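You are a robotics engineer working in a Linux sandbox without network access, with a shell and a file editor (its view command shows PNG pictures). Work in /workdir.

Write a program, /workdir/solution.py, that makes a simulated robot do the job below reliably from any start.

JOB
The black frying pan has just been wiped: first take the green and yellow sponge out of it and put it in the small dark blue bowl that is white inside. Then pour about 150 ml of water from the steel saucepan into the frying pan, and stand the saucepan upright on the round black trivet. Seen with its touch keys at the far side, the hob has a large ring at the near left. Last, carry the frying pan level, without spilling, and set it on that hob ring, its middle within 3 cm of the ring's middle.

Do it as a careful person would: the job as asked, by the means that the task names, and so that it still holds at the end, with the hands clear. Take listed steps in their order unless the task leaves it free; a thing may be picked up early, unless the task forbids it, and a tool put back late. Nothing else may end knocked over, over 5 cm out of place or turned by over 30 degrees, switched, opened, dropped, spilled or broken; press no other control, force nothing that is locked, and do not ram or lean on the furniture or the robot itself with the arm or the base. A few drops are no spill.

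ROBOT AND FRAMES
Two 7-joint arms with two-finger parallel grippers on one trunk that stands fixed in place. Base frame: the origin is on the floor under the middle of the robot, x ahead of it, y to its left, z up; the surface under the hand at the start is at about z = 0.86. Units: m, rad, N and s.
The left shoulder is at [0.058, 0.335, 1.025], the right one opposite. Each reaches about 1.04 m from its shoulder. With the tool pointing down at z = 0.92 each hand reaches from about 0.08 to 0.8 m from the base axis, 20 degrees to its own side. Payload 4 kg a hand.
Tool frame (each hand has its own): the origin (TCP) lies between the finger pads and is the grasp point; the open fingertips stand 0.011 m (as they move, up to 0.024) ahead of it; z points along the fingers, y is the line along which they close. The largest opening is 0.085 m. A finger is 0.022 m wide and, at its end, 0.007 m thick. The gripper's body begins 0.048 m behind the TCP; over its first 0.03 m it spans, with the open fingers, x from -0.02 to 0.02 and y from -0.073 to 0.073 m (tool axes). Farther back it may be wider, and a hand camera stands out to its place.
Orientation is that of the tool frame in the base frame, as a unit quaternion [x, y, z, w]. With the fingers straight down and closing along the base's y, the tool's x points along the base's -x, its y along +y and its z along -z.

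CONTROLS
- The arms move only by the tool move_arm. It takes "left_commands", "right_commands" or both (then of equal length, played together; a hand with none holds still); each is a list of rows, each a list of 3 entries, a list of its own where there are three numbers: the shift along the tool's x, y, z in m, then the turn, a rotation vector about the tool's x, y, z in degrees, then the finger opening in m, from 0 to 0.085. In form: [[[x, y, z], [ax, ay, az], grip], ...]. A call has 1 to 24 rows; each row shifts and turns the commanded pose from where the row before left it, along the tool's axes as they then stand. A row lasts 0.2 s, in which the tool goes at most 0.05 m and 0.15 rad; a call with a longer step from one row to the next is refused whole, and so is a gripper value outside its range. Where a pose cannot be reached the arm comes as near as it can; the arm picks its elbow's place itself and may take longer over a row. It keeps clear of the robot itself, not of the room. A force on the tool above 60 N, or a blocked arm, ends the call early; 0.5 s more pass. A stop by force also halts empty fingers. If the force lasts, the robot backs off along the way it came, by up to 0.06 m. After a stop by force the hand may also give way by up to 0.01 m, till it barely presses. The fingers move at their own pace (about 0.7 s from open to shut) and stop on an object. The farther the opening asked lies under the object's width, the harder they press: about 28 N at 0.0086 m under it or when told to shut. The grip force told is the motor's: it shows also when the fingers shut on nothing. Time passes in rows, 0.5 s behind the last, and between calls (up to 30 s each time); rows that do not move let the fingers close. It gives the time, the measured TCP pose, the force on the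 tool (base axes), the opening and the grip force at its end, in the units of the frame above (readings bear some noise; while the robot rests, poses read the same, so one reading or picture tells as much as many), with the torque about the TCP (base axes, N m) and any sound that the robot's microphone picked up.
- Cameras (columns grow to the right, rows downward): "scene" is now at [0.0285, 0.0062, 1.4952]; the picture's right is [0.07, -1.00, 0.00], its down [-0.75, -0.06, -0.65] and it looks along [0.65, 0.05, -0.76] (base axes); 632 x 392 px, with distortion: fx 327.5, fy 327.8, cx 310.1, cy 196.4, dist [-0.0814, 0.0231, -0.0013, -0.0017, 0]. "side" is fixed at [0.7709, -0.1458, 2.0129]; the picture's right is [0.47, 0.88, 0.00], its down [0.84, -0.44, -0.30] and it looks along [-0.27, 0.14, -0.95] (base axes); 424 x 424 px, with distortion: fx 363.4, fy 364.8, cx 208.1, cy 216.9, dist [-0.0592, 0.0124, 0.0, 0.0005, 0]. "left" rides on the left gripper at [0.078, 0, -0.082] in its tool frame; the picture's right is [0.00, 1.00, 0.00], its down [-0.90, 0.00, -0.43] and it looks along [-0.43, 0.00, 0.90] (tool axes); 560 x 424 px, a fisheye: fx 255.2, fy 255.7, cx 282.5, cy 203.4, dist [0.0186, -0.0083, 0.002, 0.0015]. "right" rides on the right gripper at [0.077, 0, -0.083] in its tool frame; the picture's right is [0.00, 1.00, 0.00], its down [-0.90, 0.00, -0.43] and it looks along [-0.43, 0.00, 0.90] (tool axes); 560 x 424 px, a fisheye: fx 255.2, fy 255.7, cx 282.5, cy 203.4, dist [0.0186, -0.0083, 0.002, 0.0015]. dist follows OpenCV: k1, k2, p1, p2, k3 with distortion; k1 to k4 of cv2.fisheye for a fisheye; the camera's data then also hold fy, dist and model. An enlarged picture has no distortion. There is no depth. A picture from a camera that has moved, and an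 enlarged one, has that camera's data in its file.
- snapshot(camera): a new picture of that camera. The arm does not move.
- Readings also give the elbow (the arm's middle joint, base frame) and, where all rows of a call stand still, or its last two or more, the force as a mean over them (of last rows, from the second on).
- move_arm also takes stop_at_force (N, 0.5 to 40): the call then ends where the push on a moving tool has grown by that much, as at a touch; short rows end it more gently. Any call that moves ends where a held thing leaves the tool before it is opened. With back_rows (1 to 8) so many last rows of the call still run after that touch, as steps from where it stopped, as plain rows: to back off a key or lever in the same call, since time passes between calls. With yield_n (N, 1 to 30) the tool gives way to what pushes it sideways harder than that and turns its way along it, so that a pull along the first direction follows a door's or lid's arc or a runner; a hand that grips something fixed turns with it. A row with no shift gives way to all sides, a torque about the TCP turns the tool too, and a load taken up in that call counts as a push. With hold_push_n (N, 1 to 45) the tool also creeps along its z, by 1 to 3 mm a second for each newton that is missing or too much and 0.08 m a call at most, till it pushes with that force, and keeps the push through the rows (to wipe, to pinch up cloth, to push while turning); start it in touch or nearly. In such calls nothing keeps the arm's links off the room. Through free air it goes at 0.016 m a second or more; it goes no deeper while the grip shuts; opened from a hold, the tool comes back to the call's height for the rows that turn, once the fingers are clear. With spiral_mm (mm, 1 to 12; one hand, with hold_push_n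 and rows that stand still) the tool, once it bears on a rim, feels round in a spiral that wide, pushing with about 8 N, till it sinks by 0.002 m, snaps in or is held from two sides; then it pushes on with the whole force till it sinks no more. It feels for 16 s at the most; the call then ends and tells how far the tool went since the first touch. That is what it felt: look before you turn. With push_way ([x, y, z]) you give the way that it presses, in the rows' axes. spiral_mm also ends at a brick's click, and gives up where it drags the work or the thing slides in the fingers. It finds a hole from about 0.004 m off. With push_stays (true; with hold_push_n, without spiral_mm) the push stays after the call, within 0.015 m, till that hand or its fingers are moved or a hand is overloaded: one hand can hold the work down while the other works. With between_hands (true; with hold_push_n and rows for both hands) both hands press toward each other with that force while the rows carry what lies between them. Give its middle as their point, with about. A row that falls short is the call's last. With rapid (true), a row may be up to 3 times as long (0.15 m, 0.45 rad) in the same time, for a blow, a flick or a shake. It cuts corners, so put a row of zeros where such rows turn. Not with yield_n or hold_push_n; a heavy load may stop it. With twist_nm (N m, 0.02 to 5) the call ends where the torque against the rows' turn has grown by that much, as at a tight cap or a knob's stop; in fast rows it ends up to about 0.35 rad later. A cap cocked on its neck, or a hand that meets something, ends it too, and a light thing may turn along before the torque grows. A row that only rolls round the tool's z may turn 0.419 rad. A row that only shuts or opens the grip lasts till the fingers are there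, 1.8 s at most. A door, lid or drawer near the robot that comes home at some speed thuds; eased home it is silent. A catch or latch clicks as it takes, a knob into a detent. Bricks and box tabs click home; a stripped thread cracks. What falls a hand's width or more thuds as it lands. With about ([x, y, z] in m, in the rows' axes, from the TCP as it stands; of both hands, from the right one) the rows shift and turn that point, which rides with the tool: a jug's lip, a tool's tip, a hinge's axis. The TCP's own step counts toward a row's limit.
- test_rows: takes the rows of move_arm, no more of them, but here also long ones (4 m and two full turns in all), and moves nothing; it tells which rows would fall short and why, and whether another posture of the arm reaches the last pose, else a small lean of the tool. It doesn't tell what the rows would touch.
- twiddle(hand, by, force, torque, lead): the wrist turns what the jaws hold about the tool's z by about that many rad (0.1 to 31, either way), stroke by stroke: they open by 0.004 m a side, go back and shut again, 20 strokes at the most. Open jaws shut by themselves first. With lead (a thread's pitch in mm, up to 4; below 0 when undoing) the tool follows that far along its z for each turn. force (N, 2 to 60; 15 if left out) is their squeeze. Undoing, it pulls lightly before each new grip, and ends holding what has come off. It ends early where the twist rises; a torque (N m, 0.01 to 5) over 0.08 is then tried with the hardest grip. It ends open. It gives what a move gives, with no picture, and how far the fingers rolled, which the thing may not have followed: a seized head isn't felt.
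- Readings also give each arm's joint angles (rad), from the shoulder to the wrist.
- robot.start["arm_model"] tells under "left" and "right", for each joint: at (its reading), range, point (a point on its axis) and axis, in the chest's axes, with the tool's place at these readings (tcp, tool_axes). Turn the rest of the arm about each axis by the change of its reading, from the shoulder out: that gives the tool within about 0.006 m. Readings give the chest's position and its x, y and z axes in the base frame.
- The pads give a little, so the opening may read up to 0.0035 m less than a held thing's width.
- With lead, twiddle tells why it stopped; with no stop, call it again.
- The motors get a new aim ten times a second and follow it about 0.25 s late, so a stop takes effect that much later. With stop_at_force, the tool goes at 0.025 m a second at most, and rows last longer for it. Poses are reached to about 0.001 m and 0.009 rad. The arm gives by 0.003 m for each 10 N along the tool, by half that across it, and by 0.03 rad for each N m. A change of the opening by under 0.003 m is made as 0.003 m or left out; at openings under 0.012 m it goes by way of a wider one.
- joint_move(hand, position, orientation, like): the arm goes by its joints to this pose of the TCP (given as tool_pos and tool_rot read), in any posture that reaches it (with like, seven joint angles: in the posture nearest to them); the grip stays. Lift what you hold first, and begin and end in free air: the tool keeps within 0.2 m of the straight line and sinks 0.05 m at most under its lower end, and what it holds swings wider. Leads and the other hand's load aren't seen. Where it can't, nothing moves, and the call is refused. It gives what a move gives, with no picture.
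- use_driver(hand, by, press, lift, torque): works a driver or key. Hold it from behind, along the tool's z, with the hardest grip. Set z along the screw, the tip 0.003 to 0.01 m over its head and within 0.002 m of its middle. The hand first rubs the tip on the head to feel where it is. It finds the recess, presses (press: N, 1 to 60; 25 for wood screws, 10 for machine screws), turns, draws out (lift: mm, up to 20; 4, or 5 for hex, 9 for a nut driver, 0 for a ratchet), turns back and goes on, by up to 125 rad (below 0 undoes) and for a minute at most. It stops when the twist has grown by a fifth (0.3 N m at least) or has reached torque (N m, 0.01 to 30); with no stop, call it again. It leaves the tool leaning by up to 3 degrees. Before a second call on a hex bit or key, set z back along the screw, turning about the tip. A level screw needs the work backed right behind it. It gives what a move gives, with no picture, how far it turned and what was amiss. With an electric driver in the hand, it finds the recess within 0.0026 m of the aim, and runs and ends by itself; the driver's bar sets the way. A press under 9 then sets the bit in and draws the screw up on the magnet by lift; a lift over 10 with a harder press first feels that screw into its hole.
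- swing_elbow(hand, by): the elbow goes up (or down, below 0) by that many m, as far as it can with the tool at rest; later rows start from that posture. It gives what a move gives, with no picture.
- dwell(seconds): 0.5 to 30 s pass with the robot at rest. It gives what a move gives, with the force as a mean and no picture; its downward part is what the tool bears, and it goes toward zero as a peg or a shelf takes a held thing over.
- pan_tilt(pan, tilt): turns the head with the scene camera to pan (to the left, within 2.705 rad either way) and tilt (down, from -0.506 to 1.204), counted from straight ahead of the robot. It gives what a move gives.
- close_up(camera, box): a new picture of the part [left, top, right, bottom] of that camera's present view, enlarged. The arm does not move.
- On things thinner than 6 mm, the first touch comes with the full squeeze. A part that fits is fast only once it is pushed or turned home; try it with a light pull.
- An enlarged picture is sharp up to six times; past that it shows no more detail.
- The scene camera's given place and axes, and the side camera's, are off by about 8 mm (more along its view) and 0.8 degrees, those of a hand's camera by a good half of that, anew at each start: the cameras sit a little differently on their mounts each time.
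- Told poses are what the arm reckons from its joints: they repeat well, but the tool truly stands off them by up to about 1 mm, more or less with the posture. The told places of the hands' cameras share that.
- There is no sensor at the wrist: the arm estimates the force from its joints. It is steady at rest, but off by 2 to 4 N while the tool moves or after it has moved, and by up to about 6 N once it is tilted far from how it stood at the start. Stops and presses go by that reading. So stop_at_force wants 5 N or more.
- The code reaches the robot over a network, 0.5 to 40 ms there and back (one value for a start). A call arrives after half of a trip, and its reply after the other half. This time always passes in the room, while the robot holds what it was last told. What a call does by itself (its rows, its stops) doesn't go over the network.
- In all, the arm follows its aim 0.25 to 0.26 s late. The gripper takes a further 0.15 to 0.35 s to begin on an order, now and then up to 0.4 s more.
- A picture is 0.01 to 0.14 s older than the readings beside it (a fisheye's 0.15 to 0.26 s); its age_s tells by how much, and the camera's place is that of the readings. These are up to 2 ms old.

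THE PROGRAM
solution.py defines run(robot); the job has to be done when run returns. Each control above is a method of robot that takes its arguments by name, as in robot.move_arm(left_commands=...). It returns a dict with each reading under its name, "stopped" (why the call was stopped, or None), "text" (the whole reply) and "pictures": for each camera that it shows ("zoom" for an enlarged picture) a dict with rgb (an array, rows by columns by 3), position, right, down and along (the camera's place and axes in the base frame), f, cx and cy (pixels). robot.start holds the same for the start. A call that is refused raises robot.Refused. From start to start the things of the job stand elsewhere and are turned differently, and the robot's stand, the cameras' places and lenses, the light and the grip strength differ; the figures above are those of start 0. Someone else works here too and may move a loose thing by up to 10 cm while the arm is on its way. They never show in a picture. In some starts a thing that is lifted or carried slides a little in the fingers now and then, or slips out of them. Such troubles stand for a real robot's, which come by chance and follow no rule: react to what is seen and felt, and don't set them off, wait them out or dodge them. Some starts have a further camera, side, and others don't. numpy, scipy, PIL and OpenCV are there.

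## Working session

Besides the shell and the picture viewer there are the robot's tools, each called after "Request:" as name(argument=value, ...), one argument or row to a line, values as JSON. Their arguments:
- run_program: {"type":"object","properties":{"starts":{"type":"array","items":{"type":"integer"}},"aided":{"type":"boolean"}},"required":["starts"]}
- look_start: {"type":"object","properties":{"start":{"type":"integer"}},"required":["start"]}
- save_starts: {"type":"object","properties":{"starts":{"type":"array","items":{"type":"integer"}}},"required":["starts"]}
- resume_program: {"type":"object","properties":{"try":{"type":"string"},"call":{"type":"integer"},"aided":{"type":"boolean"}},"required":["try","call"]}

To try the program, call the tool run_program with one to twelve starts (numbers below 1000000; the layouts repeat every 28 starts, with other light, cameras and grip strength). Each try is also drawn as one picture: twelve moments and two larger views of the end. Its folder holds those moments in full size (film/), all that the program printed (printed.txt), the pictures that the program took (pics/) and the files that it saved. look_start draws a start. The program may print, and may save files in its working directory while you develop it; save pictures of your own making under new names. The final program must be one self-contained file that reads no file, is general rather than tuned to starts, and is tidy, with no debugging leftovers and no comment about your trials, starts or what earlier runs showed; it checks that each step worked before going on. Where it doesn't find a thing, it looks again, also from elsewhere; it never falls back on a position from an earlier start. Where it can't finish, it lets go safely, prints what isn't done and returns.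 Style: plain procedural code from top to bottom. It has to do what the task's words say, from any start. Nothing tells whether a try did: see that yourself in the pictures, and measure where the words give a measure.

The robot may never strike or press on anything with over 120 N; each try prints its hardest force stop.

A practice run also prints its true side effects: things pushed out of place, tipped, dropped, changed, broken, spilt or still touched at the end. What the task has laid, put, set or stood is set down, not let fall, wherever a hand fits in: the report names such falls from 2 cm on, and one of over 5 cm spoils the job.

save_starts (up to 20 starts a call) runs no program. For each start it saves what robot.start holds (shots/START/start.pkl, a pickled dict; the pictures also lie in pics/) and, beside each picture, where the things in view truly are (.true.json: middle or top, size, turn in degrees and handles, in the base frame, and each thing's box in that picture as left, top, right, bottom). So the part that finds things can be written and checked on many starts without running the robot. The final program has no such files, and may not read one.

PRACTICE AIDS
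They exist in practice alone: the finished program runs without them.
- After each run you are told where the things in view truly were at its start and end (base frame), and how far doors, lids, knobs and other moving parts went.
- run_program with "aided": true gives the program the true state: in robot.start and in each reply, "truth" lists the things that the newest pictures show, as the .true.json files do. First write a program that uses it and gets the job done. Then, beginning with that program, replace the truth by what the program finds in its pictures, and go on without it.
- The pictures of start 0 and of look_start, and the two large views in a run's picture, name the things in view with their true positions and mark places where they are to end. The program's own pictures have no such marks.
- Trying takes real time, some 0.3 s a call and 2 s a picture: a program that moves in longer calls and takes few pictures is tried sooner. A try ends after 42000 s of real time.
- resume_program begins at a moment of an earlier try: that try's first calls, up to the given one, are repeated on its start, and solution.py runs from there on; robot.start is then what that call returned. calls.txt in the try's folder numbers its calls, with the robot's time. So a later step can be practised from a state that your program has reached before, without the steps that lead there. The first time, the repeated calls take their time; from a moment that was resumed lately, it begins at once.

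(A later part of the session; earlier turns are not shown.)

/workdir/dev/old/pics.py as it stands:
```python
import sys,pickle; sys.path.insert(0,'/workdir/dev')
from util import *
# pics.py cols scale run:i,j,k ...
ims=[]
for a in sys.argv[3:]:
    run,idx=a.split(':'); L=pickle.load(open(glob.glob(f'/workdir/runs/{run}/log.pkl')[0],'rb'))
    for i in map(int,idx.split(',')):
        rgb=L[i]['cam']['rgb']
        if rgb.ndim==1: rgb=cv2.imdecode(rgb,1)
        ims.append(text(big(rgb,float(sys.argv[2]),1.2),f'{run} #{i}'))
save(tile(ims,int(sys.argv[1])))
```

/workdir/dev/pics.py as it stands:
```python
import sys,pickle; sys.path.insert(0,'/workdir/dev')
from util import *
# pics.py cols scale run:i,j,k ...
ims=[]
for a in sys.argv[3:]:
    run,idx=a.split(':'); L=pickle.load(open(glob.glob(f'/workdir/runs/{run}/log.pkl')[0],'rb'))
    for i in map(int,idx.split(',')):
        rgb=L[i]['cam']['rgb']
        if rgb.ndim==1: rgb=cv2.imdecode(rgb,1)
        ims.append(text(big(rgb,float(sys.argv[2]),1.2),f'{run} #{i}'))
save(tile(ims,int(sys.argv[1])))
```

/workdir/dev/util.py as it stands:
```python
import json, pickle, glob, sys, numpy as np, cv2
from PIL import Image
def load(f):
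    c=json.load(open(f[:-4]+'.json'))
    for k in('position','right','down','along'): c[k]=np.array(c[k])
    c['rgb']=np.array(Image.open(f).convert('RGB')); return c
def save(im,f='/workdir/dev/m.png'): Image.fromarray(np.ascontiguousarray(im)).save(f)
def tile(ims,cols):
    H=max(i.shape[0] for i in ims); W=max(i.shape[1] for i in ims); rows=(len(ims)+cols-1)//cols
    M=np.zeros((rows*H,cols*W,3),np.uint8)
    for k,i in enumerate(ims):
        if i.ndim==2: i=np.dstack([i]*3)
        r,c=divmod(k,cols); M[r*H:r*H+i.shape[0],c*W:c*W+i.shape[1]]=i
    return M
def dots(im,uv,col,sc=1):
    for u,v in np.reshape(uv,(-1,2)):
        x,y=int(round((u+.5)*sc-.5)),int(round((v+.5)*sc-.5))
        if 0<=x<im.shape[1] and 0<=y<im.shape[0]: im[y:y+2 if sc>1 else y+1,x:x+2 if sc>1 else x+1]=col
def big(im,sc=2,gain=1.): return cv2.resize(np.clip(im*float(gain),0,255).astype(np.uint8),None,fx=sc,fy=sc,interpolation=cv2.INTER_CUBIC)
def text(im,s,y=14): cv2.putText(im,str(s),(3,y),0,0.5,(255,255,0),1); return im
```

```bash
cd /workdir; cat dev/p1_base.py dev/p4_arm.py
```

```text
"""Put the sponge in the bowl, pour 150 ml from the saucepan into the frying pan,
stand the saucepan on the trivet and set the frying pan on the hob's near left ring.

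Poses are 4 x 4 matrices in the base frame; angles are in degrees unless said otherwise.
"""
from itertools import product
from types import SimpleNamespace

import cv2
import numpy as np
from scipy.spatial.transform import Rotation

UP = np.array([0.0, 0.0, 1.0])
HANDS = ("left", "right")
COUNTER, HOB, TRIVET_TOP = 0.860, 0.866, 0.878
POUR_ML = 150
CLING = 3.2  # water stops running this much tilt before its level sinks to the brim
RING_SPACING = 0.295  # from the hob's left rings to its right ones

# Round things: the height they stand on, and their circular edges as (radius, height above that), the rim first.
FOOT = {"ring": HOB, "frying pan": HOB, "saucepan": COUNTER, "bowl": COUNTER, "trivet": COUNTER}
EDGES = {"ring": [(0.089, 0.0)],
         "frying pan": [(0.118, 0.041), (0.095, 0.005)],
         "saucepan": [(0.088, 0.089), (0.0835, 0.083)],
         "bowl": [(0.0545, 0.060)],
         "trivet": [(0.089, 0.017), (0.079, 0.017)]}
# A vessel's edges as the hand that holds it sees them: the rim, its inner edge if it has one, and the base.
HELD_EDGES = {"frying pan": [(0.118, 0.041), (0.096, 0.004)],
              "saucepan": [(0.088, 0.089), (0.0835, 0.083), (0.0855, 0.005)]}
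# The ends of each handle's middle line, as (radius, height).
HANDLE = {"frying pan": [(0.135, 0.043), (0.265, 0.066)], "saucepan": [(0.105, 0.075), (0.25, 0.093)]}
# The least scores for a thing sought anywhere, and for one sought near its last place.
CLEARLY = {"ring": 0.55, "frying pan": 0.55, "saucepan": 0.45, "bowl": 0.62, "trivet": 0.33, "sponge": 0}
PARTLY = {"ring": 0.4, "frying pan": 0.3, "saucepan": 0.25, "bowl": 0.33, "trivet": 0.3, "sponge": 0}
HELD_CLEARLY = 0.25
PLAY = {"standing": 0.006, "frying pan": 0.006, "saucepan": 0.02}  # how freely a gripped vessel tilts, in rad
SLIDE_LIMIT = {"frying pan": 0.012, "saucepan": 0.02}  # a vessel that has slid farther is gripped anew
POT_RADIUS, POT_FLOOR = 0.0835, 0.0035  # the saucepan's inside
POT_SAG = 2.8  # how far it droops when it is held by its rim
CARRY_HEIGHT = 0.897  # of its base: low, but clear of the trivet
SPONGE_HEIGHT = 0.030

WRIST, REACH = 0.3095, 0.730  # from the wrist to the TCP; from the shoulder to the wrist at most
PARKED = np.array([-0.95, 0.25, 0.0, 1.2, 0.0, 1.45, 0.0])
HOVER = 1.06  # the TCP's height for a look from above
# The gripper as balls in the tool frame: x, y, z, radius.
GRIPPER = np.array([[0, 0.03, 0.005, 0.015], [0, -0.03, 0.005, 0.015], [0, 0.05, -0.06, 0.025], [0, -0.05, -0.06, 0.025],
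                    [0.078, 0, -0.095, 0.03], [0, 0, -0.11, 0.042], [0, 0, -0.17, 0.048], [0, 0, -0.24, 0.055],
                    [0, 0, -0.31, 0.065]])


# ---------------------------------------------------------------- geometry

def unit(v):
    return v / (np.linalg.norm(v, axis=-1, keepdims=True) + 1e-12)


def heading(angle):
    a = np.radians(angle)
    return np.stack([np.cos(a), np.sin(a), 0 * a], -1)


def azimuth(v):
    return np.degrees(np.arctan2(v[1], v[0]))


def apart(a, b):
    return np.hypot(a[0] - b[0], a[1] - b[1])


def shift(v):
    pose = np.eye(4)
    pose[:3, 3] = v
    return pose


def turn(axis, angle):
    pose = np.eye(4)
    pose[:3, :3] = Rotation.from_euler(axis, angle, degrees=True).as_matrix()
    return pose


def placed(pose, points):
    return points @ np.swapaxes(pose[..., :3, :3], -1, -2) + pose[..., None, :3, 3]


def circle(radius, height, count=96):
    return radius * heading(np.linspace(0, 360, count, endpoint=False)) + height * UP


def disc(radius, height, count=200):
    k = np.arange(count)
    return radius * np.sqrt((k[:, None] + 0.5) / count) * heading(137.5 * k) + height * UP


def maximise(score, start, spread, rounds=20):
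    """Evolution strategy; score takes a batch of parameter rows."""
    random = np.random.default_rng(0)
    mean, covariance = np.array(start, float), np.diag(np.square(spread))
    for _ in range(rounds):
        trials = random.multivariate_normal(mean, covariance, 240)
        steps = trials[np.argsort(-score(trials))[:30]] - mean
        mean = mean + steps.mean(0)
        covariance = 0.4 * covariance + 0.6 * steps.T @ steps / len(steps)
    return mean


# ---------------------------------------------------------------- pictures

def project(cam, points):
    x, y, z = np.moveaxis((points - cam["position"]) @ np.array([cam["right"], cam["down"], cam["along"]]).T, -1, 0)
    d = cam.get("dist", np.zeros(5))
    if cam.get("model") == "fisheye":
        r = np.hypot(x, y) + 1e-9
        t = np.arctan2(r, z)
        k = t * np.polyval([d[3], d[2], d[1], d[0], 1], t * t) / r
        x, y = x * k, y * k
    else:
        x, y = x / np.maximum(z, 0.01), y / np.maximum(z, 0.01)
        r2 = np.minimum(x * x + y * y, 2.0)
        k = np.polyval([d[4], d[1], d[0], 1], r2)
        x, y = (x * k + 2 * d[2] * x * y + d[3] * (r2 + 2 * x * x),
                y * k + 2 * d[3] * x * y + d[2] * (r2 + 2 * y * y))
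    return np.stack([cam["f"] * x + cam["cx"], cam.get("fy", cam["f"]) * y + cam["cy"]], -1)


def sample(image, pixels):
    rows = pixels.reshape(-1, pixels.shape[-2], 2).astype(np.float32)
    parts = [cv2.remap(image, part, None, cv2.INTER_LINEAR) for part in np.array_split(rows, len(rows) // 30000 + 1)]
    return np.concatenate(parts).reshape(pixels.shape[:-1] + image.shape[2:])


def brightness(cam):
    return np.log(cam["rgb"].mean(2, dtype=np.float32) + 15)


def slopes(image, blur):
    return np.dstack(np.gradient(cv2.GaussianBlur(image, (0, 0), blur))[::-1])


def edge_field(cam, blur):
    """Edge direction as a double-angle vector, of length near 1 on clear edges and lines."""
    gx, gy = np.moveaxis(slopes(brightness(cam), blur), -1, 0)
    if cam.get("model") == "fisheye":  # leave out the black border
        rows, columns = np.indices(gx.shape)
        gx, gy = np.array([gx, gy]) * (np.hypot(columns - cam["cx"], rows - cam["cy"]) < 1.13 * cam["f"] - 3 * blur)
    tensor = cv2.GaussianBlur(np.dstack([gx * gx - gy * gy, 2 * gx * gy, gx * gx + gy * gy]), (0, 0), blur)
    return tensor[..., :2] / (tensor[..., 2:] + (0.04 / blur) ** 2)


def normals(pixels):
    return unit(np.gradient(pixels, axis=-2))[..., ::-1] * [1, -1]


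def edge_match(cam, field, curves):
    """For each point of the curves, how well an edge in the picture runs along it (-1 to 1)."""
    pixels = project(cam, curves)
    nx, ny = np.moveaxis(normals(pixels), -1, 0)
    found = sample(field, pixels)
    return found[..., 0] * (nx * nx - ny * ny) + found[..., 1] * 2 * nx * ny


# ---------------------------------------------------------------- planning

def arm_model(start, hand):
    model = start["arm_model"][hand]
    origin, axes = np.array(start["chest position"]), np.array(start["chest axes"])
    tool = shift(np.array(model["tcp"]) @ axes + origin)
    tool[:3, :3] = Rotation.from_matrix((np.array(model["tool_axes"]) @ axes).T).as_matrix()
    points = np.array(model["point"]) @ axes + origin
    low, high = np.array(model["range"]).T
    return SimpleNamespace(at=np.array(model["at"]), low=low, high=high, points=points, shoulder=points[1],
                           axes=unit(np.array(model["axis"]) @ axes), tool=tool)


def forward(arm, joints):
    """The tool's pose and the Jacobian."""
    turns = Rotation.from_rotvec(arm.axes * (joints - arm.at)[:, None]).as_matrix()
    link, points, axes = np.eye(4), np.empty((7, 3)), np.empty((7, 3))
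    for i in range(7):
        points[i], axes[i] = link[:3, :3] @ arm.points[i] + link[:3, 3], link[:3, :3] @ arm.axes[i]
        link[:3, :3] = link[:3, :3] @ turns[i]
        link[:3, 3] = points[i] - link[:3, :3] @ arm.points[i]
    tool = link @ arm.tool
    return tool, np.vstack([np.cross(axes, tool[:3, 3] - points).T, axes.T])


def inverse(arm, joints, pose):
    """Joint angles for the pose, with the elbow up, and their least distance from a limit (rad; -1 if none)."""
    weights = np.array([1, 1, 1, 0.3, 0.3, 0.3])
    for _ in range(40):
        tool, jacobian = forward(arm, joints)
        error = weights * np.r_[pose[:3, 3] - tool[:3, 3], Rotation.from_matrix(pose[:3, :3] @ tool[:3, :3].T).as_rotvec()]
        jacobian = weights[:, None] * jacobian
        pseudo = jacobian.T @ np.linalg.inv(jacobian @ jacobian.T + 1e-4 * np.eye(6))
        wish = -0.5 * joints[2] * np.eye(7)[2]
        step = pseudo @ (error - jacobian @ wish) + wish
        if abs(step).max() < 0.01 and np.linalg.norm(error) < 0.001:
            return joints, min((joints - arm.low).min(), (arm.high - joints).min())
        joints = np.clip(joints + step * min(1, 0.4 / abs(step).max()), arm.low, arm.high)
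    return joints, -1.0


def wrist_offset(arm, pose):
    return pose[:3, 3] - WRIST * pose[:3, 2] - arm.shoulder


def pulled_in(arm, pose):
    """The pose, drawn level toward the shoulder as far as easy reach needs."""
    offset = wrist_offset(arm, pose)
    excess = np.hypot(*offset[:2]) - np.sqrt((REACH - 0.024) ** 2 - offset[2] ** 2)
    return shift(-max(excess, 0) * heading(azimuth(offset))) @ pose


def hovering(arm, pose):
    return pulled_in(arm, shift((HOVER - pose[2, 3]) * UP) @ pose)


def between(a, b, part):
    pose = shift(a[:3, 3] + part * (b[:3, 3] - a[:3, 3]))
    swing = Rotation.from_matrix(a[:3, :3].T @ b[:3, :3]).as_rotvec()
    pose[:3, :3] = a[:3, :3] @ Rotation.from_rotvec(part * swing).as_matrix()
    return pose


def separation(a, b):
    return np.linalg.norm(a[:3, 3] - b[:3, 3]), np.degrees(Rotation.from_matrix(a[:3, :3].T @ b[:3, :3]).magnitude())


def joint_room(arm, path, joints=None):
    """The least room to a joint limit along the path, and the posture to begin it in."""
    if max(np.linalg.norm(wrist_offset(arm, pose)) for pose in path) > REACH:
        return -1.0, None
    seeds = [np.array([0, 0.6, 0, 1.35, 0, 1.2, roll]) for roll in (-1.6, 1.6)] if joints is None else [np.array(joints)]
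    first, room = max((inverse(arm, seed, path[0]) for seed in seeds), key=lambda found: found[1])
    joints = first
    for a, b in zip(path, path[1:]):
        for part in (0.5, 1.0):
            if room > 0:
                joints, here = inverse(arm, joints, between(a, b, part))
                room = min(room, here)
    return room, first


def crowding(bot, poses, names):
    """A cost that grows as the gripper, at these poses, comes near the named things."""
    posts = []
    for name in names:
        posts.append([*bot.place[name], *EDGES[name][0]])
        if name in HANDLE:
            posts += [[*bot.place[name] + r * heading(bot.facing[name]), 0.015, h + 0.008]
                      for r, h in np.linspace(*HANDLE[name], 6)]
    posts, poses = np.array(posts), np.array(poses)
    offsets = placed(poses, GRIPPER[:, :3])[:, :, None] - posts[:, :3]
    outside = np.maximum([np.linalg.norm(offsets[..., :2], axis=-1) - posts[:, 3], offsets[..., 2] - posts[:, 4]], 0)
    gap = (np.linalg.norm(outside, axis=0) - GRIPPER[:, 3:]).min()
    return 100 * max(0, 0.025 - gap)


def choose(bot, route, choices, from_here=False):
    """Of the plans that route makes from the choices, the cheapest that leaves the joints room; or None."""
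    best, best_cost = None, np.inf
    for plan, choice in sorted(((route(bot, *choice), choice) for choice in choices), key=lambda pair: pair[0].cost):
        if plan.cost >= best_cost:
            break
        joints = bot.now[plan.hand + "_joint angles"] if from_here else None
        room, plan.joints = joint_room(bot.arm[plan.hand], plan.path, joints)
        cost = plan.cost + 3 * max(0, 0.6 - room)
        if room > 0.2 and cost < best_cost:
            best, best_cost, plan.choice = plan, cost, choice
    return best


# ---------------------------------------------------------------- moving

def tool_pose(bot, hand):
    pose = shift(bot.now[hand + "_tool_pos"])
    pose[:3, :3] = Rotation.from_quat(bot.now[hand + "_tool_rot"]).as_matrix()
    return pose


def team(bot, hand):
    """The hands that move with this one: both, if they have hold of the same thing."""
    names = [load.name for load in bot.load.values()]
    return ("right", "left") if len(set(names)) < len(names) else (hand,)


def play(bot, hand, poses, **options):
    """One call through the poses; gives why it stopped, or None."""
    hands, motions = team(bot, hand), np.array(poses) @ np.linalg.inv(bot.aim[hand])
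    for each in hands:
        rows = options[each + "_commands"] = []
        for pose in motions @ bot.aim[each]:
            step = np.linalg.solve(bot.aim[each], pose)
            swing = Rotation.from_matrix(step[:3, :3]).as_rotvec(degrees=True)
            rows.append([step[:3, 3].tolist(), swing.tolist(), bot.grip[each]])
            bot.aim[each] = pose
    bot.now = bot.robot.move_arm(**options)
    distance, angle = np.max([separation(tool_pose(bot, each), bot.aim[each]) for each in hands], 0)
    stopped = bot.now["stopped"] or ("the arm fell short" if distance > 0.012 or angle > 5 else None)
    if stopped:
        bot.aim.update({each: tool_pose(bot, each) for each in hands})
    return stopped


def move(bot, hand, goal, speed=0.12, hold=np.eye(4)):
    """Ease to the goal in a straight line; with hold (the tool's pose in a load's frame) it is the load's goal."""
    start = bot.aim[hand] @ np.linalg.inv(hold)
    distance, angle = separation(start, goal)
    rows = 7.5 * max(distance / speed, angle / min(40, 350 * speed), 0.7)
    legs = int(np.ceil(rows / 24))
    ease = np.linspace(0, 1, int(np.ceil(rows / legs)) + 1)[1:]
    for leg in range(legs):
        stopped = play(bot, hand, [between(start, goal, (leg + s * s * (3 - 2 * s)) / legs) @ hold for s in ease])
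        if stopped:
            raise RuntimeError(stopped)


def feel_to(bot, hand, goal, force, hold=np.eye(4)):
    """Like move, but slowly and only until the force changes; tells whether that ended it."""
    start = bot.aim[hand] @ np.linalg.inv(hold)
    distance, angle = separation(start, goal)
    parts = np.linspace(0, 1, int(np.clip(max(distance / 0.004, angle / 2.5), 3, 24)) + 1)[1:]
    return play(bot, hand, [between(start, goal, part) @ hold for part in parts], stop_at_force=force) is not None


def set_grip(bot, hand, opening):
    bot.grip[hand] = opening
    play(bot, hand, [bot.aim[hand]] * 3)


def swing_to(bot, hand, pose, joints):
    bot.now = bot.robot.joint_move(hand=hand, position=pose[:3, 3].tolist(), like=joints.tolist(),
                                   orientation=Rotation.from_matrix(pose[:3, :3]).as_quat().tolist())
    bot.aim[hand] = tool_pose(bot, hand)
    if separation(bot.aim[hand], pose)[0] > 0.02:
        raise RuntimeError("the %s arm did not arrive" % hand)


def park(bot, hand):
    """Take the empty hand up and out to its side, out of the head camera's view."""
    pose = forward(bot.arm[hand], PARKED)[0]
    if separation(bot.aim[hand], pose)[0] > 0.02:
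        if bot.aim[hand][2, 3] < HOVER - 0.01:
            move(bot, hand, hovering(bot.arm[hand], bot.aim[hand]))
        swing_to(bot, hand, pose, PARKED)


def park_both(bot):
    for hand in HANDS:
        park(bot, hand)


def picture(bot, camera):
    return bot.robot.snapshot(camera=camera)["pictures"][camera]
```

```bash
cd /workdir; cat dev/p2_find.py dev/p3_held.py; cat dev/hook.py; cat dev/e14.py; tail -20 runs/024_start134/log.txt | cut -c1-220; ls runs/024_start134 runs/024_start134/pics | head -40
```

```text
# ---------------------------------------------------------------- things that stand

def likeness(cam, field, name, spot):
    """How much the picture in and around a circle looks like the named thing (0 to 1)."""
    light = brightness(cam)
    radius, height = EDGES[name][0]

    def shade(points):
        return sample(light, project(cam, spot + points))

    inside = disc(0.78 * radius, height)
    bars = np.linalg.norm(sample(field, project(cam, spot + inside)).mean(0))
    if name == "ring":  # a thin bright line
        line = np.max([shade(circle(radius + d, 0)) for d in (-0.002, 0, 0.002)], 0)
        beside = np.maximum(shade(circle(radius - 0.009, 0)), shade(circle(radius + 0.009, 0)))
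        measure = np.percentile(line - beside, 60) / 0.4
    elif name == "trivet":  # parallel bars
        measure = bars / 0.5
    elif name == "bowl":  # white inside, dark outside
        measure = np.percentile(shade(inside), 70) - np.percentile(shade(circle(0.047, 0.025)), 15)
    elif name == "saucepan":  # plain grey, like the counter
        measure = min((0.8 - abs(np.median(shade(inside)) - np.median(light))) / 0.45, 1.4 - 1.6 * bars)
    else:
        measure = 1.0
    return float(np.clip(measure, 0, 1))


def round_things(cam, name, near, within, by_looks):
    """Places of the named round thing around the foot point near, as (score, foot point), the best first."""
    pixel = np.linalg.norm(near + EDGES[name][0][1] * UP - cam["position"]) / cam["f"]
    step = max(0.003, 1.3 * pixel)
    coarse, fine = edge_field(cam, 0.6 * step / pixel), edge_field(cam, max(0.8, 0.001 / pixel))

    def match(field, spots, count):
        each = [edge_match(cam, field, spots[..., None, :] + circle(r, h, count)).mean(-1) for r, h in EDGES[name]]
        return (np.mean(each, 0) + np.min(each, 0)) / 2

    ticks = np.arange(-within, within, step)
    grid = near + np.dstack(np.meshgrid(ticks, ticks, [0]))
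    scores = np.array([match(coarse, row, 40) for row in grid], np.float32)
    peaks = (scores == cv2.dilate(scores, np.ones((7, 7)))) & (np.linalg.norm(grid - near, axis=-1) < within)
    found = []
    for spot in grid[peaks][np.argsort(-scores[peaks])[:12]]:
        spot = spot + maximise(lambda d: match(fine, spot + d, 64) - 0.02 * (d[:, 2] / (2 * pixel + 0.003)) ** 2,
                               np.zeros(3), [step, step, step], 8)
        score = match(fine, spot, 96) * (likeness(cam, fine, name, spot) if by_looks else 1)
        found.append((score, np.r_[spot[:2], near[2]]))
    return sorted(found, key=lambda item: -item[0])


def handle_scores(cam, name, spot):
    """Evidence for the handle at each whole degree of azimuth: both of its sides show as edges."""
    field = edge_field(cam, 1.0)
    radius, height = np.linspace(*HANDLE[name], 24).T
    along = heading(np.arange(360.0))[:, None]
    middle = spot + radius[:, None] * along + height[:, None] * UP
    across = unit(np.cross(along, middle - cam["position"]))
    sides = [np.max([edge_match(cam, field, middle + side * half * across) for half in (0.006, 0.009, 0.012)], 0)
             for side in (-1, 1)]
    return np.minimum(*sides).mean(1)


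def sponge_colours(cam):
    red, green, blue = np.moveaxis(np.log(cv2.GaussianBlur(cam["rgb"], (3, 3), 0).astype(np.float32) + 8), -1, 0)
    return (green - red > 0.2) & (green - blue > 0.12), (green - blue > 0.5) & (red - green < 0.3)


def sponge_in(cam, near, within):
    """The middle of the sponge's top, taken to be as high as near, and the azimuth of its long side; or None."""
    ticks = np.arange(-within, within, 0.002)
    grid = near + np.dstack(np.meshgrid(ticks, ticks, [0]))
    pixels = project(cam, grid)
    for mask in sponge_colours(cam):
        plan = cv2.morphologyEx(sample(mask.astype(np.uint8), pixels), cv2.MORPH_OPEN, np.ones((3, 3)))
        _, labels, stats, _ = cv2.connectedComponentsWithStats(plan)
        for label in 1 + np.argsort(-stats[1:, cv2.CC_STAT_AREA])[:3]:
            (x, y), sides, angle = cv2.minAreaRect(np.float32(grid[labels == label][:, :2] * 1000))
            if 55 < max(sides) < 130 and 35 < min(sides) < 90:
                return np.array([x / 1000, y / 1000, near[2]]), angle if sides[0] > sides[1] else angle + 90
    return None


# ---------------------------------------------------------------- things in the hand

def in_sight(cam, tool, points):
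    """Which points lie in the hand camera's picture and are not behind the shut fingers."""
    pixels = project(cam, points)
    inside = np.linalg.norm(pixels - [cam["cx"], cam["cy"]], axis=-1) < 1.1 * cam["f"]
    inside &= (pixels > 3).all(-1) & (pixels < np.array(cam["rgb"].shape[1::-1]) - 4).all(-1)
    eye, points = (cam["position"] - tool[:3, 3]) @ tool[:3, :3], (points - tool[:3, 3]) @ tool[:3, :3]
    part = (0.013 - eye[0]) / (points[..., 0] - eye[0])
    _, y, z = np.moveaxis(eye + part[..., None] * (points - eye), -1, 0)
    behind = (part > 0) & (part < 1) & (z < 0.03) & (abs(y) < np.where(z < -0.008, 0.018 - 1.5 * z, 0.018))
    return inside & ~behind


def past_rim(eye, points, name):
    """How far outside the vessel's rim the lines of sight to the points pass; all in the vessel's frame."""
    radius, height = EDGES[name][0]
    crossing = points + (eye - points) * (height - points[..., 2:]) / (eye[..., 2:] - points[..., 2:])
    return np.linalg.norm(crossing[..., :2], axis=-1) - radius


def wedge_ml(depth, slope):
    """Water in the saucepan whose surface is depth above the floor's middle and tilted by slope."""
    x = (np.arange(400) / 200 - 0.9975) * POT_RADIUS
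    return 1e6 * 2 * POT_RADIUS * np.mean(2 * np.sqrt(POT_RADIUS ** 2 - x * x) * np.maximum(depth - x * slope, 0))


def brim_tilt(ml):
    """The tilt at which the saucepan begins to run over when it holds this much."""
    tilts = np.arange(80.0, 5.0, -1.0)
    radius, height = EDGES["saucepan"][0]
    brims = [wedge_ml(height - POT_FLOOR - radius * slope, slope) for slope in np.tan(np.radians(tilts))]
    return float(np.interp(ml, brims, tilts))


def water_edge(depth, gradient):
    """The water's outline in the saucepan's frame: 72 points on the wall, then 40 across the floor."""
    slope, uphill = np.linalg.norm(gradient, axis=1)[:, None] + 1e-6, azimuth(gradient.T)[:, None]
    end = np.degrees(np.arccos(np.clip(depth / slope / POT_RADIUS, -1, 1)))
    wall = POT_RADIUS * heading(uphill + end + (180 - end) * np.linspace(0, 2, 72))
    points = np.hstack([wall, np.linspace(wall[:, -1], wall[:, 0], 42, axis=1)[:, 1:-1]])
    points[..., 2] = POT_FLOOR + depth - (points[..., :2] * gradient[:, None]).sum(-1)
    return points


def fit_held(cam, tool, name, guess, tilt_spread):
    """Fit the held vessel to the hand camera's picture: its pose, the fit's score, and the saucepan's water in ml.

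    The unknowns are a shift along the tool's axes, two tilts about the grip, and the water's depth and slosh.
    """
    spread = np.array([0.005, 0.005, 0.009, tilt_spread, tilt_spread, 0.1, 0.012, 0.012])
    grip = np.linalg.solve(guess, tool[:, 3])[:3]
    curves = np.array([circle(r, h, 128) for r, h in HELD_EDGES[name]])
    blue_green = np.log(cam["rgb"].astype(np.float32) + 8) @ np.float32([-1, 0.5, 0.5])

    def poses(x):
        found = np.tile(guess, (len(x), 1, 1))
        found[:, :3, :3] = guess[:3, :3] @ Rotation.from_rotvec(x[:, 3:5] @ np.eye(3)[:2]).as_matrix()
        found[:, :3, 3] = placed(tool, x[:, :3]) - found[:, :3, :3] @ grip
        return found

    def gradient(pose, x):
        return pose[..., 2, :2] / pose[..., 2, 2:3] + x[..., 6:]

    def eyes(pose):
        return (cam["position"] - pose[:, None, :3, 3]) @ pose[:, :3, :3]

    def outline(x):
        pose = poses(x)
        eye, points = eyes(pose), placed(pose[:, None], curves)
        seen, past = 1.0 * in_sight(cam, tool, points), past_rim(eye[:, None], curves, name)
        outer_side = (curves[-1] * (eye - curves[-1]))[..., :2].sum(-1) > 0
        seen[:, 1:-1] *= past[:, 1:-1] < -0.004
        seen[:, -1] *= 0.3 * (past[:, -1] < -0.004) + (past[:, -1] > 0.005) * outer_side  # faint under water
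        return (edge_match(cam, field, points) * seen).sum((1, 2)) / (0.5 * seen.sum((1, 2)) + 100)

    def water(x):
        pose = poses(x)
        inner = water_edge(x[:, 5:6], gradient(pose, x))
        points = placed(pose, inner)
        pixels = project(cam, points)
        seen = (past_rim(eyes(pose), inner, name) < -0.004) & in_sight(cam, tool, points)
        seen[:, 72:] &= np.linalg.norm(inner[:, 71] - inner[:, 0], axis=-1)[:, None] > 0.04
        each = np.tanh((sample(tint, pixels) * normals(pixels)).sum(-1)) + 0.5 * edge_match(cam, field, points)
        return (each * seen).sum(1) / (0.5 * seen.sum(1) + 35)

    def likely(x):
        return sum(part(x) for part in parts) - 0.004 * ((x / spread) ** 2).sum(1)

    x, parts = np.zeros(8), [outline]
    for blur, reach in ((3.5, 1.2), (2.5, 0.7), (1.3, 0.3)):
        field, tint = edge_field(cam, blur), 40 * blur * slopes(blue_green, 1.2 * blur)
        x = maximise(likely, x, reach * spread * np.r_[np.ones(5), 0.04, 1, 1], 14)
        if name == "saucepan" and water not in parts:
            trials = np.tile(np.r_[x[:5], 0, 0, 0], (250, 1))
            trials[:, 5] = np.linspace(0.005, EDGES[name][1][1], 250) - POT_RADIUS * np.linalg.norm(gradient(guess, x))
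            x, parts = trials[water(trials).argmax()], [outline, water]
    pose = poses(x[None])[0]
    return pose, np.mean([part(x[None]) for part in parts]), wedge_ml(x[5], np.linalg.norm(gradient(pose, x)))




# ======== practice only
import pickle as _pk, time as _time
_LOG = []
_B = {}
_TN = {"frying pan": ("frying pan", .0745), "saucepan": ("saucepan", .083), "bowl": ("navy flowered bowl", 0), "trivet": ("trivet", 0), "sponge": ("sponge", 0), "ring": ("hob back right ring", 0)}
def _true(name, truth):
    n, off = _TN[name]
    for t in truth or []:
        if t["name"] == n and ("centre" in t or name in ("ring", "trivet")):
            return np.array(t.get("centre", t.get("top"))) - off * heading(t.get("yaw", 0.)), t
    return None, None
def picture(bot, camera):
    r = bot.robot.snapshot(camera=camera); cam = r["pictures"][camera]; _B["bot"] = bot
    _LOG.append(dict(camera=camera, cam=cam, truth=r.get("truth"), now={k: v for k, v in bot.now.items() if k not in ("pictures", "truth", "arm_model")}, calls=[]))
    return cam
def _wrap(fn, show):
    def f(*a, **k):
        t = _time.process_time(); out = fn(*a, **k); show(out, _time.process_time() - t, *a); return out
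    return f
def _s_round(out, dt, cam, name, near, within, by_looks):
    _LOG[-1]["calls"].append(("round", name, near.copy(), within, by_looks)); c, t = _true(name, _LOG[-1]["truth"])
    print("  #%d %s %s" % (len(_LOG) - 1, _LOG[-1]["camera"], name), [("%.2f" % s, np.round((p - (near if c is None else c))[:2] * 1000).astype(int).tolist()) for s, p in out[:2]], "NOTRUTH" if c is None else "")
round_things = _wrap(round_things, _s_round)
def _s_handle(out, dt, bot, cam, name):
    _LOG[-1]["calls"].append(("handle", name, bot.place[name].copy())); c, t = _true(name, _LOG[-1]["truth"])
    print("     handle", bot.facing[name], t and t["yaw"])
note_handle = _wrap(note_handle, _s_handle)
def _s_sponge(out, dt, cam, near, within):
    _LOG[-1]["calls"].append(("sponge", near.copy(), within)); c, t = _true("sponge", _LOG[-1]["truth"])
    print("  #%d %s sponge" % (len(_LOG) - 1, _LOG[-1]["camera"]), out and (np.round((out[0] - (near if c is None else c))[:2] * 1000), round(out[1])))
sponge_in = _wrap(sponge_in, _s_sponge)
def _s_pose(out, dt, cam, tool, name, guess, spread):
    _LOG[-1]["calls"].append(("held", name, tool, guess, _B["bot"].load[_LOG[-1]["camera"]].plan.hold)); c, t = _true(name, _LOG[-1]["truth"]); n = _B["bot"].now; h = _LOG[-1]["camera"]
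    sag = Rotation.from_matrix((_B["bot"].load[h].plan.hold @ np.linalg.solve(_B["bot"].aim[h], out[0]))[:3, :3]).as_rotvec(degrees=True)
    print("  #%d t %.0f held %s score %.2f sag %.1f %.1f z %.0f tilt %.1f true %s foot %s w %s fz %s ml %.0f brim %.1f" % (len(_LOG) - 1, n["time_s"], name, out[1], sag[0], sag[1], 1000 * np.linalg.solve(out[0], tool[:, 3])[2], np.degrees(np.arccos(out[0][2, 2])), t and t["tilt"], t and t["foot_top_z"][0], n[h + "_width"], n[h + "_wrist_force"][2], out[2], brim_tilt(out[2])))
fit_held = _wrap(fit_held, _s_pose)
def _s_choose(out, dt, bot, route, *a):
    print("  plan", route.__name__, out and (out.choice, round(out.cost, 2), np.round(out.joints, 1).tolist()), "%.1fs" % dt)
choose = _wrap(choose, _s_choose)
_T0 = _time.time()
def _s_feel(out, dt, bot, hand, goal, force, hold=np.eye(4)):
    print("  feel t", bot.now["time_s"], "real %.0f" % (_time.time() - _T0), out, "left %.1f mm" % (1000 * separation(tool_pose(bot, hand), goal @ hold)[0]), [bot.now[h + "_wrist_force"] for h in team(bot, hand)], (bot.now["stopped"] or "")[:70])
feel_to = _wrap(feel_to, _s_feel)
def _s_grip(out, dt, bot, hand, opening):
    print("  grip", opening, bot.now[hand + "_width"], bot.now[hand + "_grasp_force"], bot.now[hand + "_joint angles"], bot.now[hand + "_wrist_force"])
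set_grip = _wrap(set_grip, _s_grip)
_run = run
def run(robot):
    import builtins
    lines = []; show = builtins.print
    def quiet(*a):
        s = " ".join(str(x) for x in a); lines.append(s)
        if not s.startswith("  "): show(s)
    globals()["print"] = quiet
    try:
        _run(robot)
    except Exception:
        import traceback; quiet(traceback.format_exc())
    finally:
        _pk.dump(_LOG, open("log.pkl", "wb")); open("log.txt", "w").write("\n".join(lines) + "\n")


# ======== dry run: every thing is 6-10 cm from where the head camera saw it
_survey = survey
def survey(bot, names):
    _survey(bot, names)
    rng = np.random.default_rng(int(1e4 * abs(bot.robot.start["left_tool_pos"][0])) + len(_LOG))
    for name in names:
        d = rng.uniform(0.06, 0.1) * heading(rng.uniform(0, 360))
        bot.place[name] = bot.place[name] + d
        print("  fake", name, np.round(1000 * d[:2]))
def pour(bot, pan, way):
    bot.load["right"].way_back.pop()
    return 150
  #42 right saucepan [('0.54', [-3, -4]), ('0.17', [-64, 2])] 
  plan helping_route ((180, 1), 0.0, [0.1, 0.6, -0.0, 1.2, -0.5, 1.5, 0.2]) 0.0s
  feel t 273.9 real 539 False left 0.6 mm [[1.3, -1.6, 0.2]] 
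  grip 0.0 0.004 39.1 [0.136, 0.71, -0.065, 1.477, -0.579, 1.068, 0.367] [2.2, 0.3, 0.0]
  #43 t 279 held frying pan score 0.57 sag 0.0 -0.1 z 35 tilt 0.1 true 0 foot 0.883 w 0.004 fz -1.1 ml 55 brim 71.8
  feel t 283.5 real 556 False left 1.2 mm [[4.3, -3.0, -4.2], [0.9, -0.7, 0.6]] 
  #44 t 284 held frying pan score 0.58 sag -0.1 -0.2 z 35 tilt 0.2 true 0 foot 0.885 w 0.004 fz 0.5 ml 77 brim 68.5
  feel t 289.5 real 568 False left 1.3 mm [[3.9, -2.6, -3.3], [-1.4, 0.8, -0.7]] 
  #45 t 291 held frying pan score 0.57 sag 0.0 -0.0 z 36 tilt 0.0 true 0 foot 0.885 w 0.004 fz -0.9 ml 16 brim 79.6
  feel t 294.3 real 577 False left 1.2 mm [[2.9, -3.1, -2.7], [-0.6, 0.4, -1.8]] 
  #46 t 295 held frying pan score 0.57 sag -0.0 -0.1 z 36 tilt 0.1 true 0 foot 0.886 w 0.004 fz -1.7 ml 79 brim 68.2
  feel t 299.1 real 586 False left 1.1 mm [[3.2, -4.4, -3.7], [-0.6, -0.1, -0.2]] 
  #47 t 300 held frying pan score 0.55 sag -0.3 -0.1 z 35 tilt 0.3 true 0 foot 0.887 w 0.004 fz -0.1 ml 6 brim 80.0
  feel t 303.9 real 595 False left 1.8 mm [[4.5, -2.7, -4.0], [-1.4, -0.4, -1.0]] 
  #48 t 305 held frying pan score 0.52 sag -0.2 -0.1 z 35 tilt 0.2 true 0 foot 0.885 w 0.004 fz -1.3 ml 22 brim 78.1
  feel t 307.4 real 603 True left 30.7 mm [[1.5, -1.3, -1.9], [-0.5, -1.0, -0.4]] stopped in row 7 (left hand): the force on the tool changed by as much
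  grip 0.03 0.03 0.0 [0.717, 0.768, -0.082, 1.368, -0.597, 0.805, -0.145] [0.9, -1.1, -0.1]
  grip 0.035 0.0348 0.0 [-0.733, 0.433, 0.037, 2.026, -0.565, 1.063, 0.906] [-0.2, 0.1, 1.2]
  #49 left frying pan [('0.49', [-6, 11]), ('0.14', [33, -32])] 
The job is done.
runs/024_start134:
calls.txt
film
film.png
log.pkl
log.txt
pics
printed.txt
solution.py

runs/024_start134/pics:
000_left.json
000_left.png
000_right.json
000_right.png
000_scene.json
000_scene.png
000_side.json
000_side.png
006_scene.json
006_scene.png
008_scene.json
008_scene.png
010_scene.json
010_scene.png
013_right.json
013_right.png
017_left.json
017_left.png
019_left.json
019_left.png
041_scene.json
041_scene.png
044_left.json
044_left.png
046_left.json
046_left.png
048_left.json
048_left.png
056_left.json
```

View /workdir/runs/024_start134/film.png

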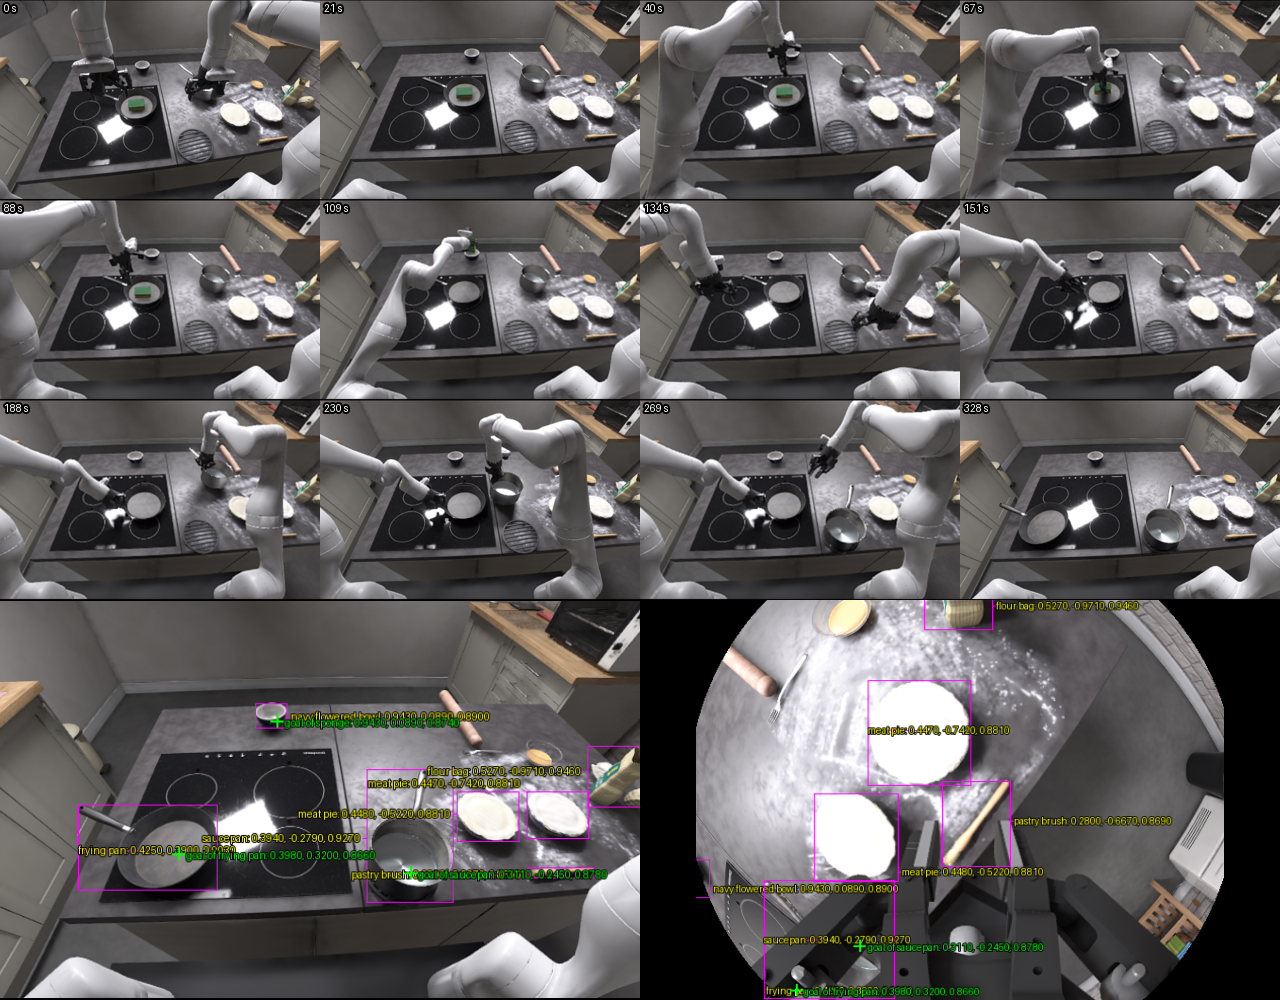

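```bash
cd /workdir; python3 dev/pics.py 2 1 024_start134:10,11,12,13; sed -n 1,80p runs/024_start134/calls.txt | cut -c1-200
```

```text
1 7.8 s joint_move
2 16.1 s joint_move
3 17.1 s pan_tilt
4 17.2 s snapshot
5 20.9 s pan_tilt
6 21.0 s snapshot
7 24.6 s pan_tilt
8 24.6 s snapshot
9 31.5 s joint_move
10 31.5 s snapshot
11 36.0 s joint_move
12 40.2 s joint_move
13 40.2 s snapshot
14 42.5 s move_arm
15 42.6 s snapshot
16 45.3 s move_arm
17 47.0 s move_arm
18 48.7 s move_arm
19 50.7 s move_arm
20 53.9 s move_arm
21 55.6 s move_arm
22 59.9 s move_arm
23 64.3 s move_arm
24 67.4 s move_arm
25 70.1 s move_arm
26 71.7 s move_arm
27 73.8 s move_arm
28 75.7 s move_arm
29 79.8 s joint_move
30 80.8 s pan_tilt
31 80.8 s snapshot
32 88.0 s joint_move
33 88.0 s snapshot
34 90.4 s joint_move
35 90.5 s snapshot
36 92.8 s move_arm
37 92.8 s snapshot
38 95.5 s move_arm
39 97.5 s move_arm
40 99.2 s move_arm
41 101.1 s move_arm
42 104.2 s move_arm
43 104.3 s snapshot
44 109.0 s move_arm
45 109.0 s snapshot
46 113.1 s move_arm
47 115.0 s move_arm
48 117.1 s move_arm
49 119.1 s move_arm
50 119.1 s snapshot
51 119.3 s snapshot
52 123.9 s joint_move
53 124.9 s pan_tilt
54 125.0 s snapshot
55 129.9 s joint_move
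56 129.9 s snapshot
57 133.6 s joint_move
58 133.6 s snapshot
59 137.2 s joint_move
60 140.8 s joint_move
61 141.8 s pan_tilt
62 141.8 s snapshot
63 146.6 s joint_move
64 146.6 s snapshot
65 148.3 s joint_move
66 148.3 s snapshot
67 150.8 s move_arm
68 150.8 s snapshot
69 153.9 s move_arm
70 155.6 s move_arm
71 155.6 s snapshot
72 157.9 s move_arm
73 159.0 s dwell
74 159.0 s snapshot
75 162.5 s move_arm
76 163.6 s dwell
77 163.6 s snapshot
78 167.0 s move_arm
79 168.1 s dwell
80 168.1 s snapshot
```

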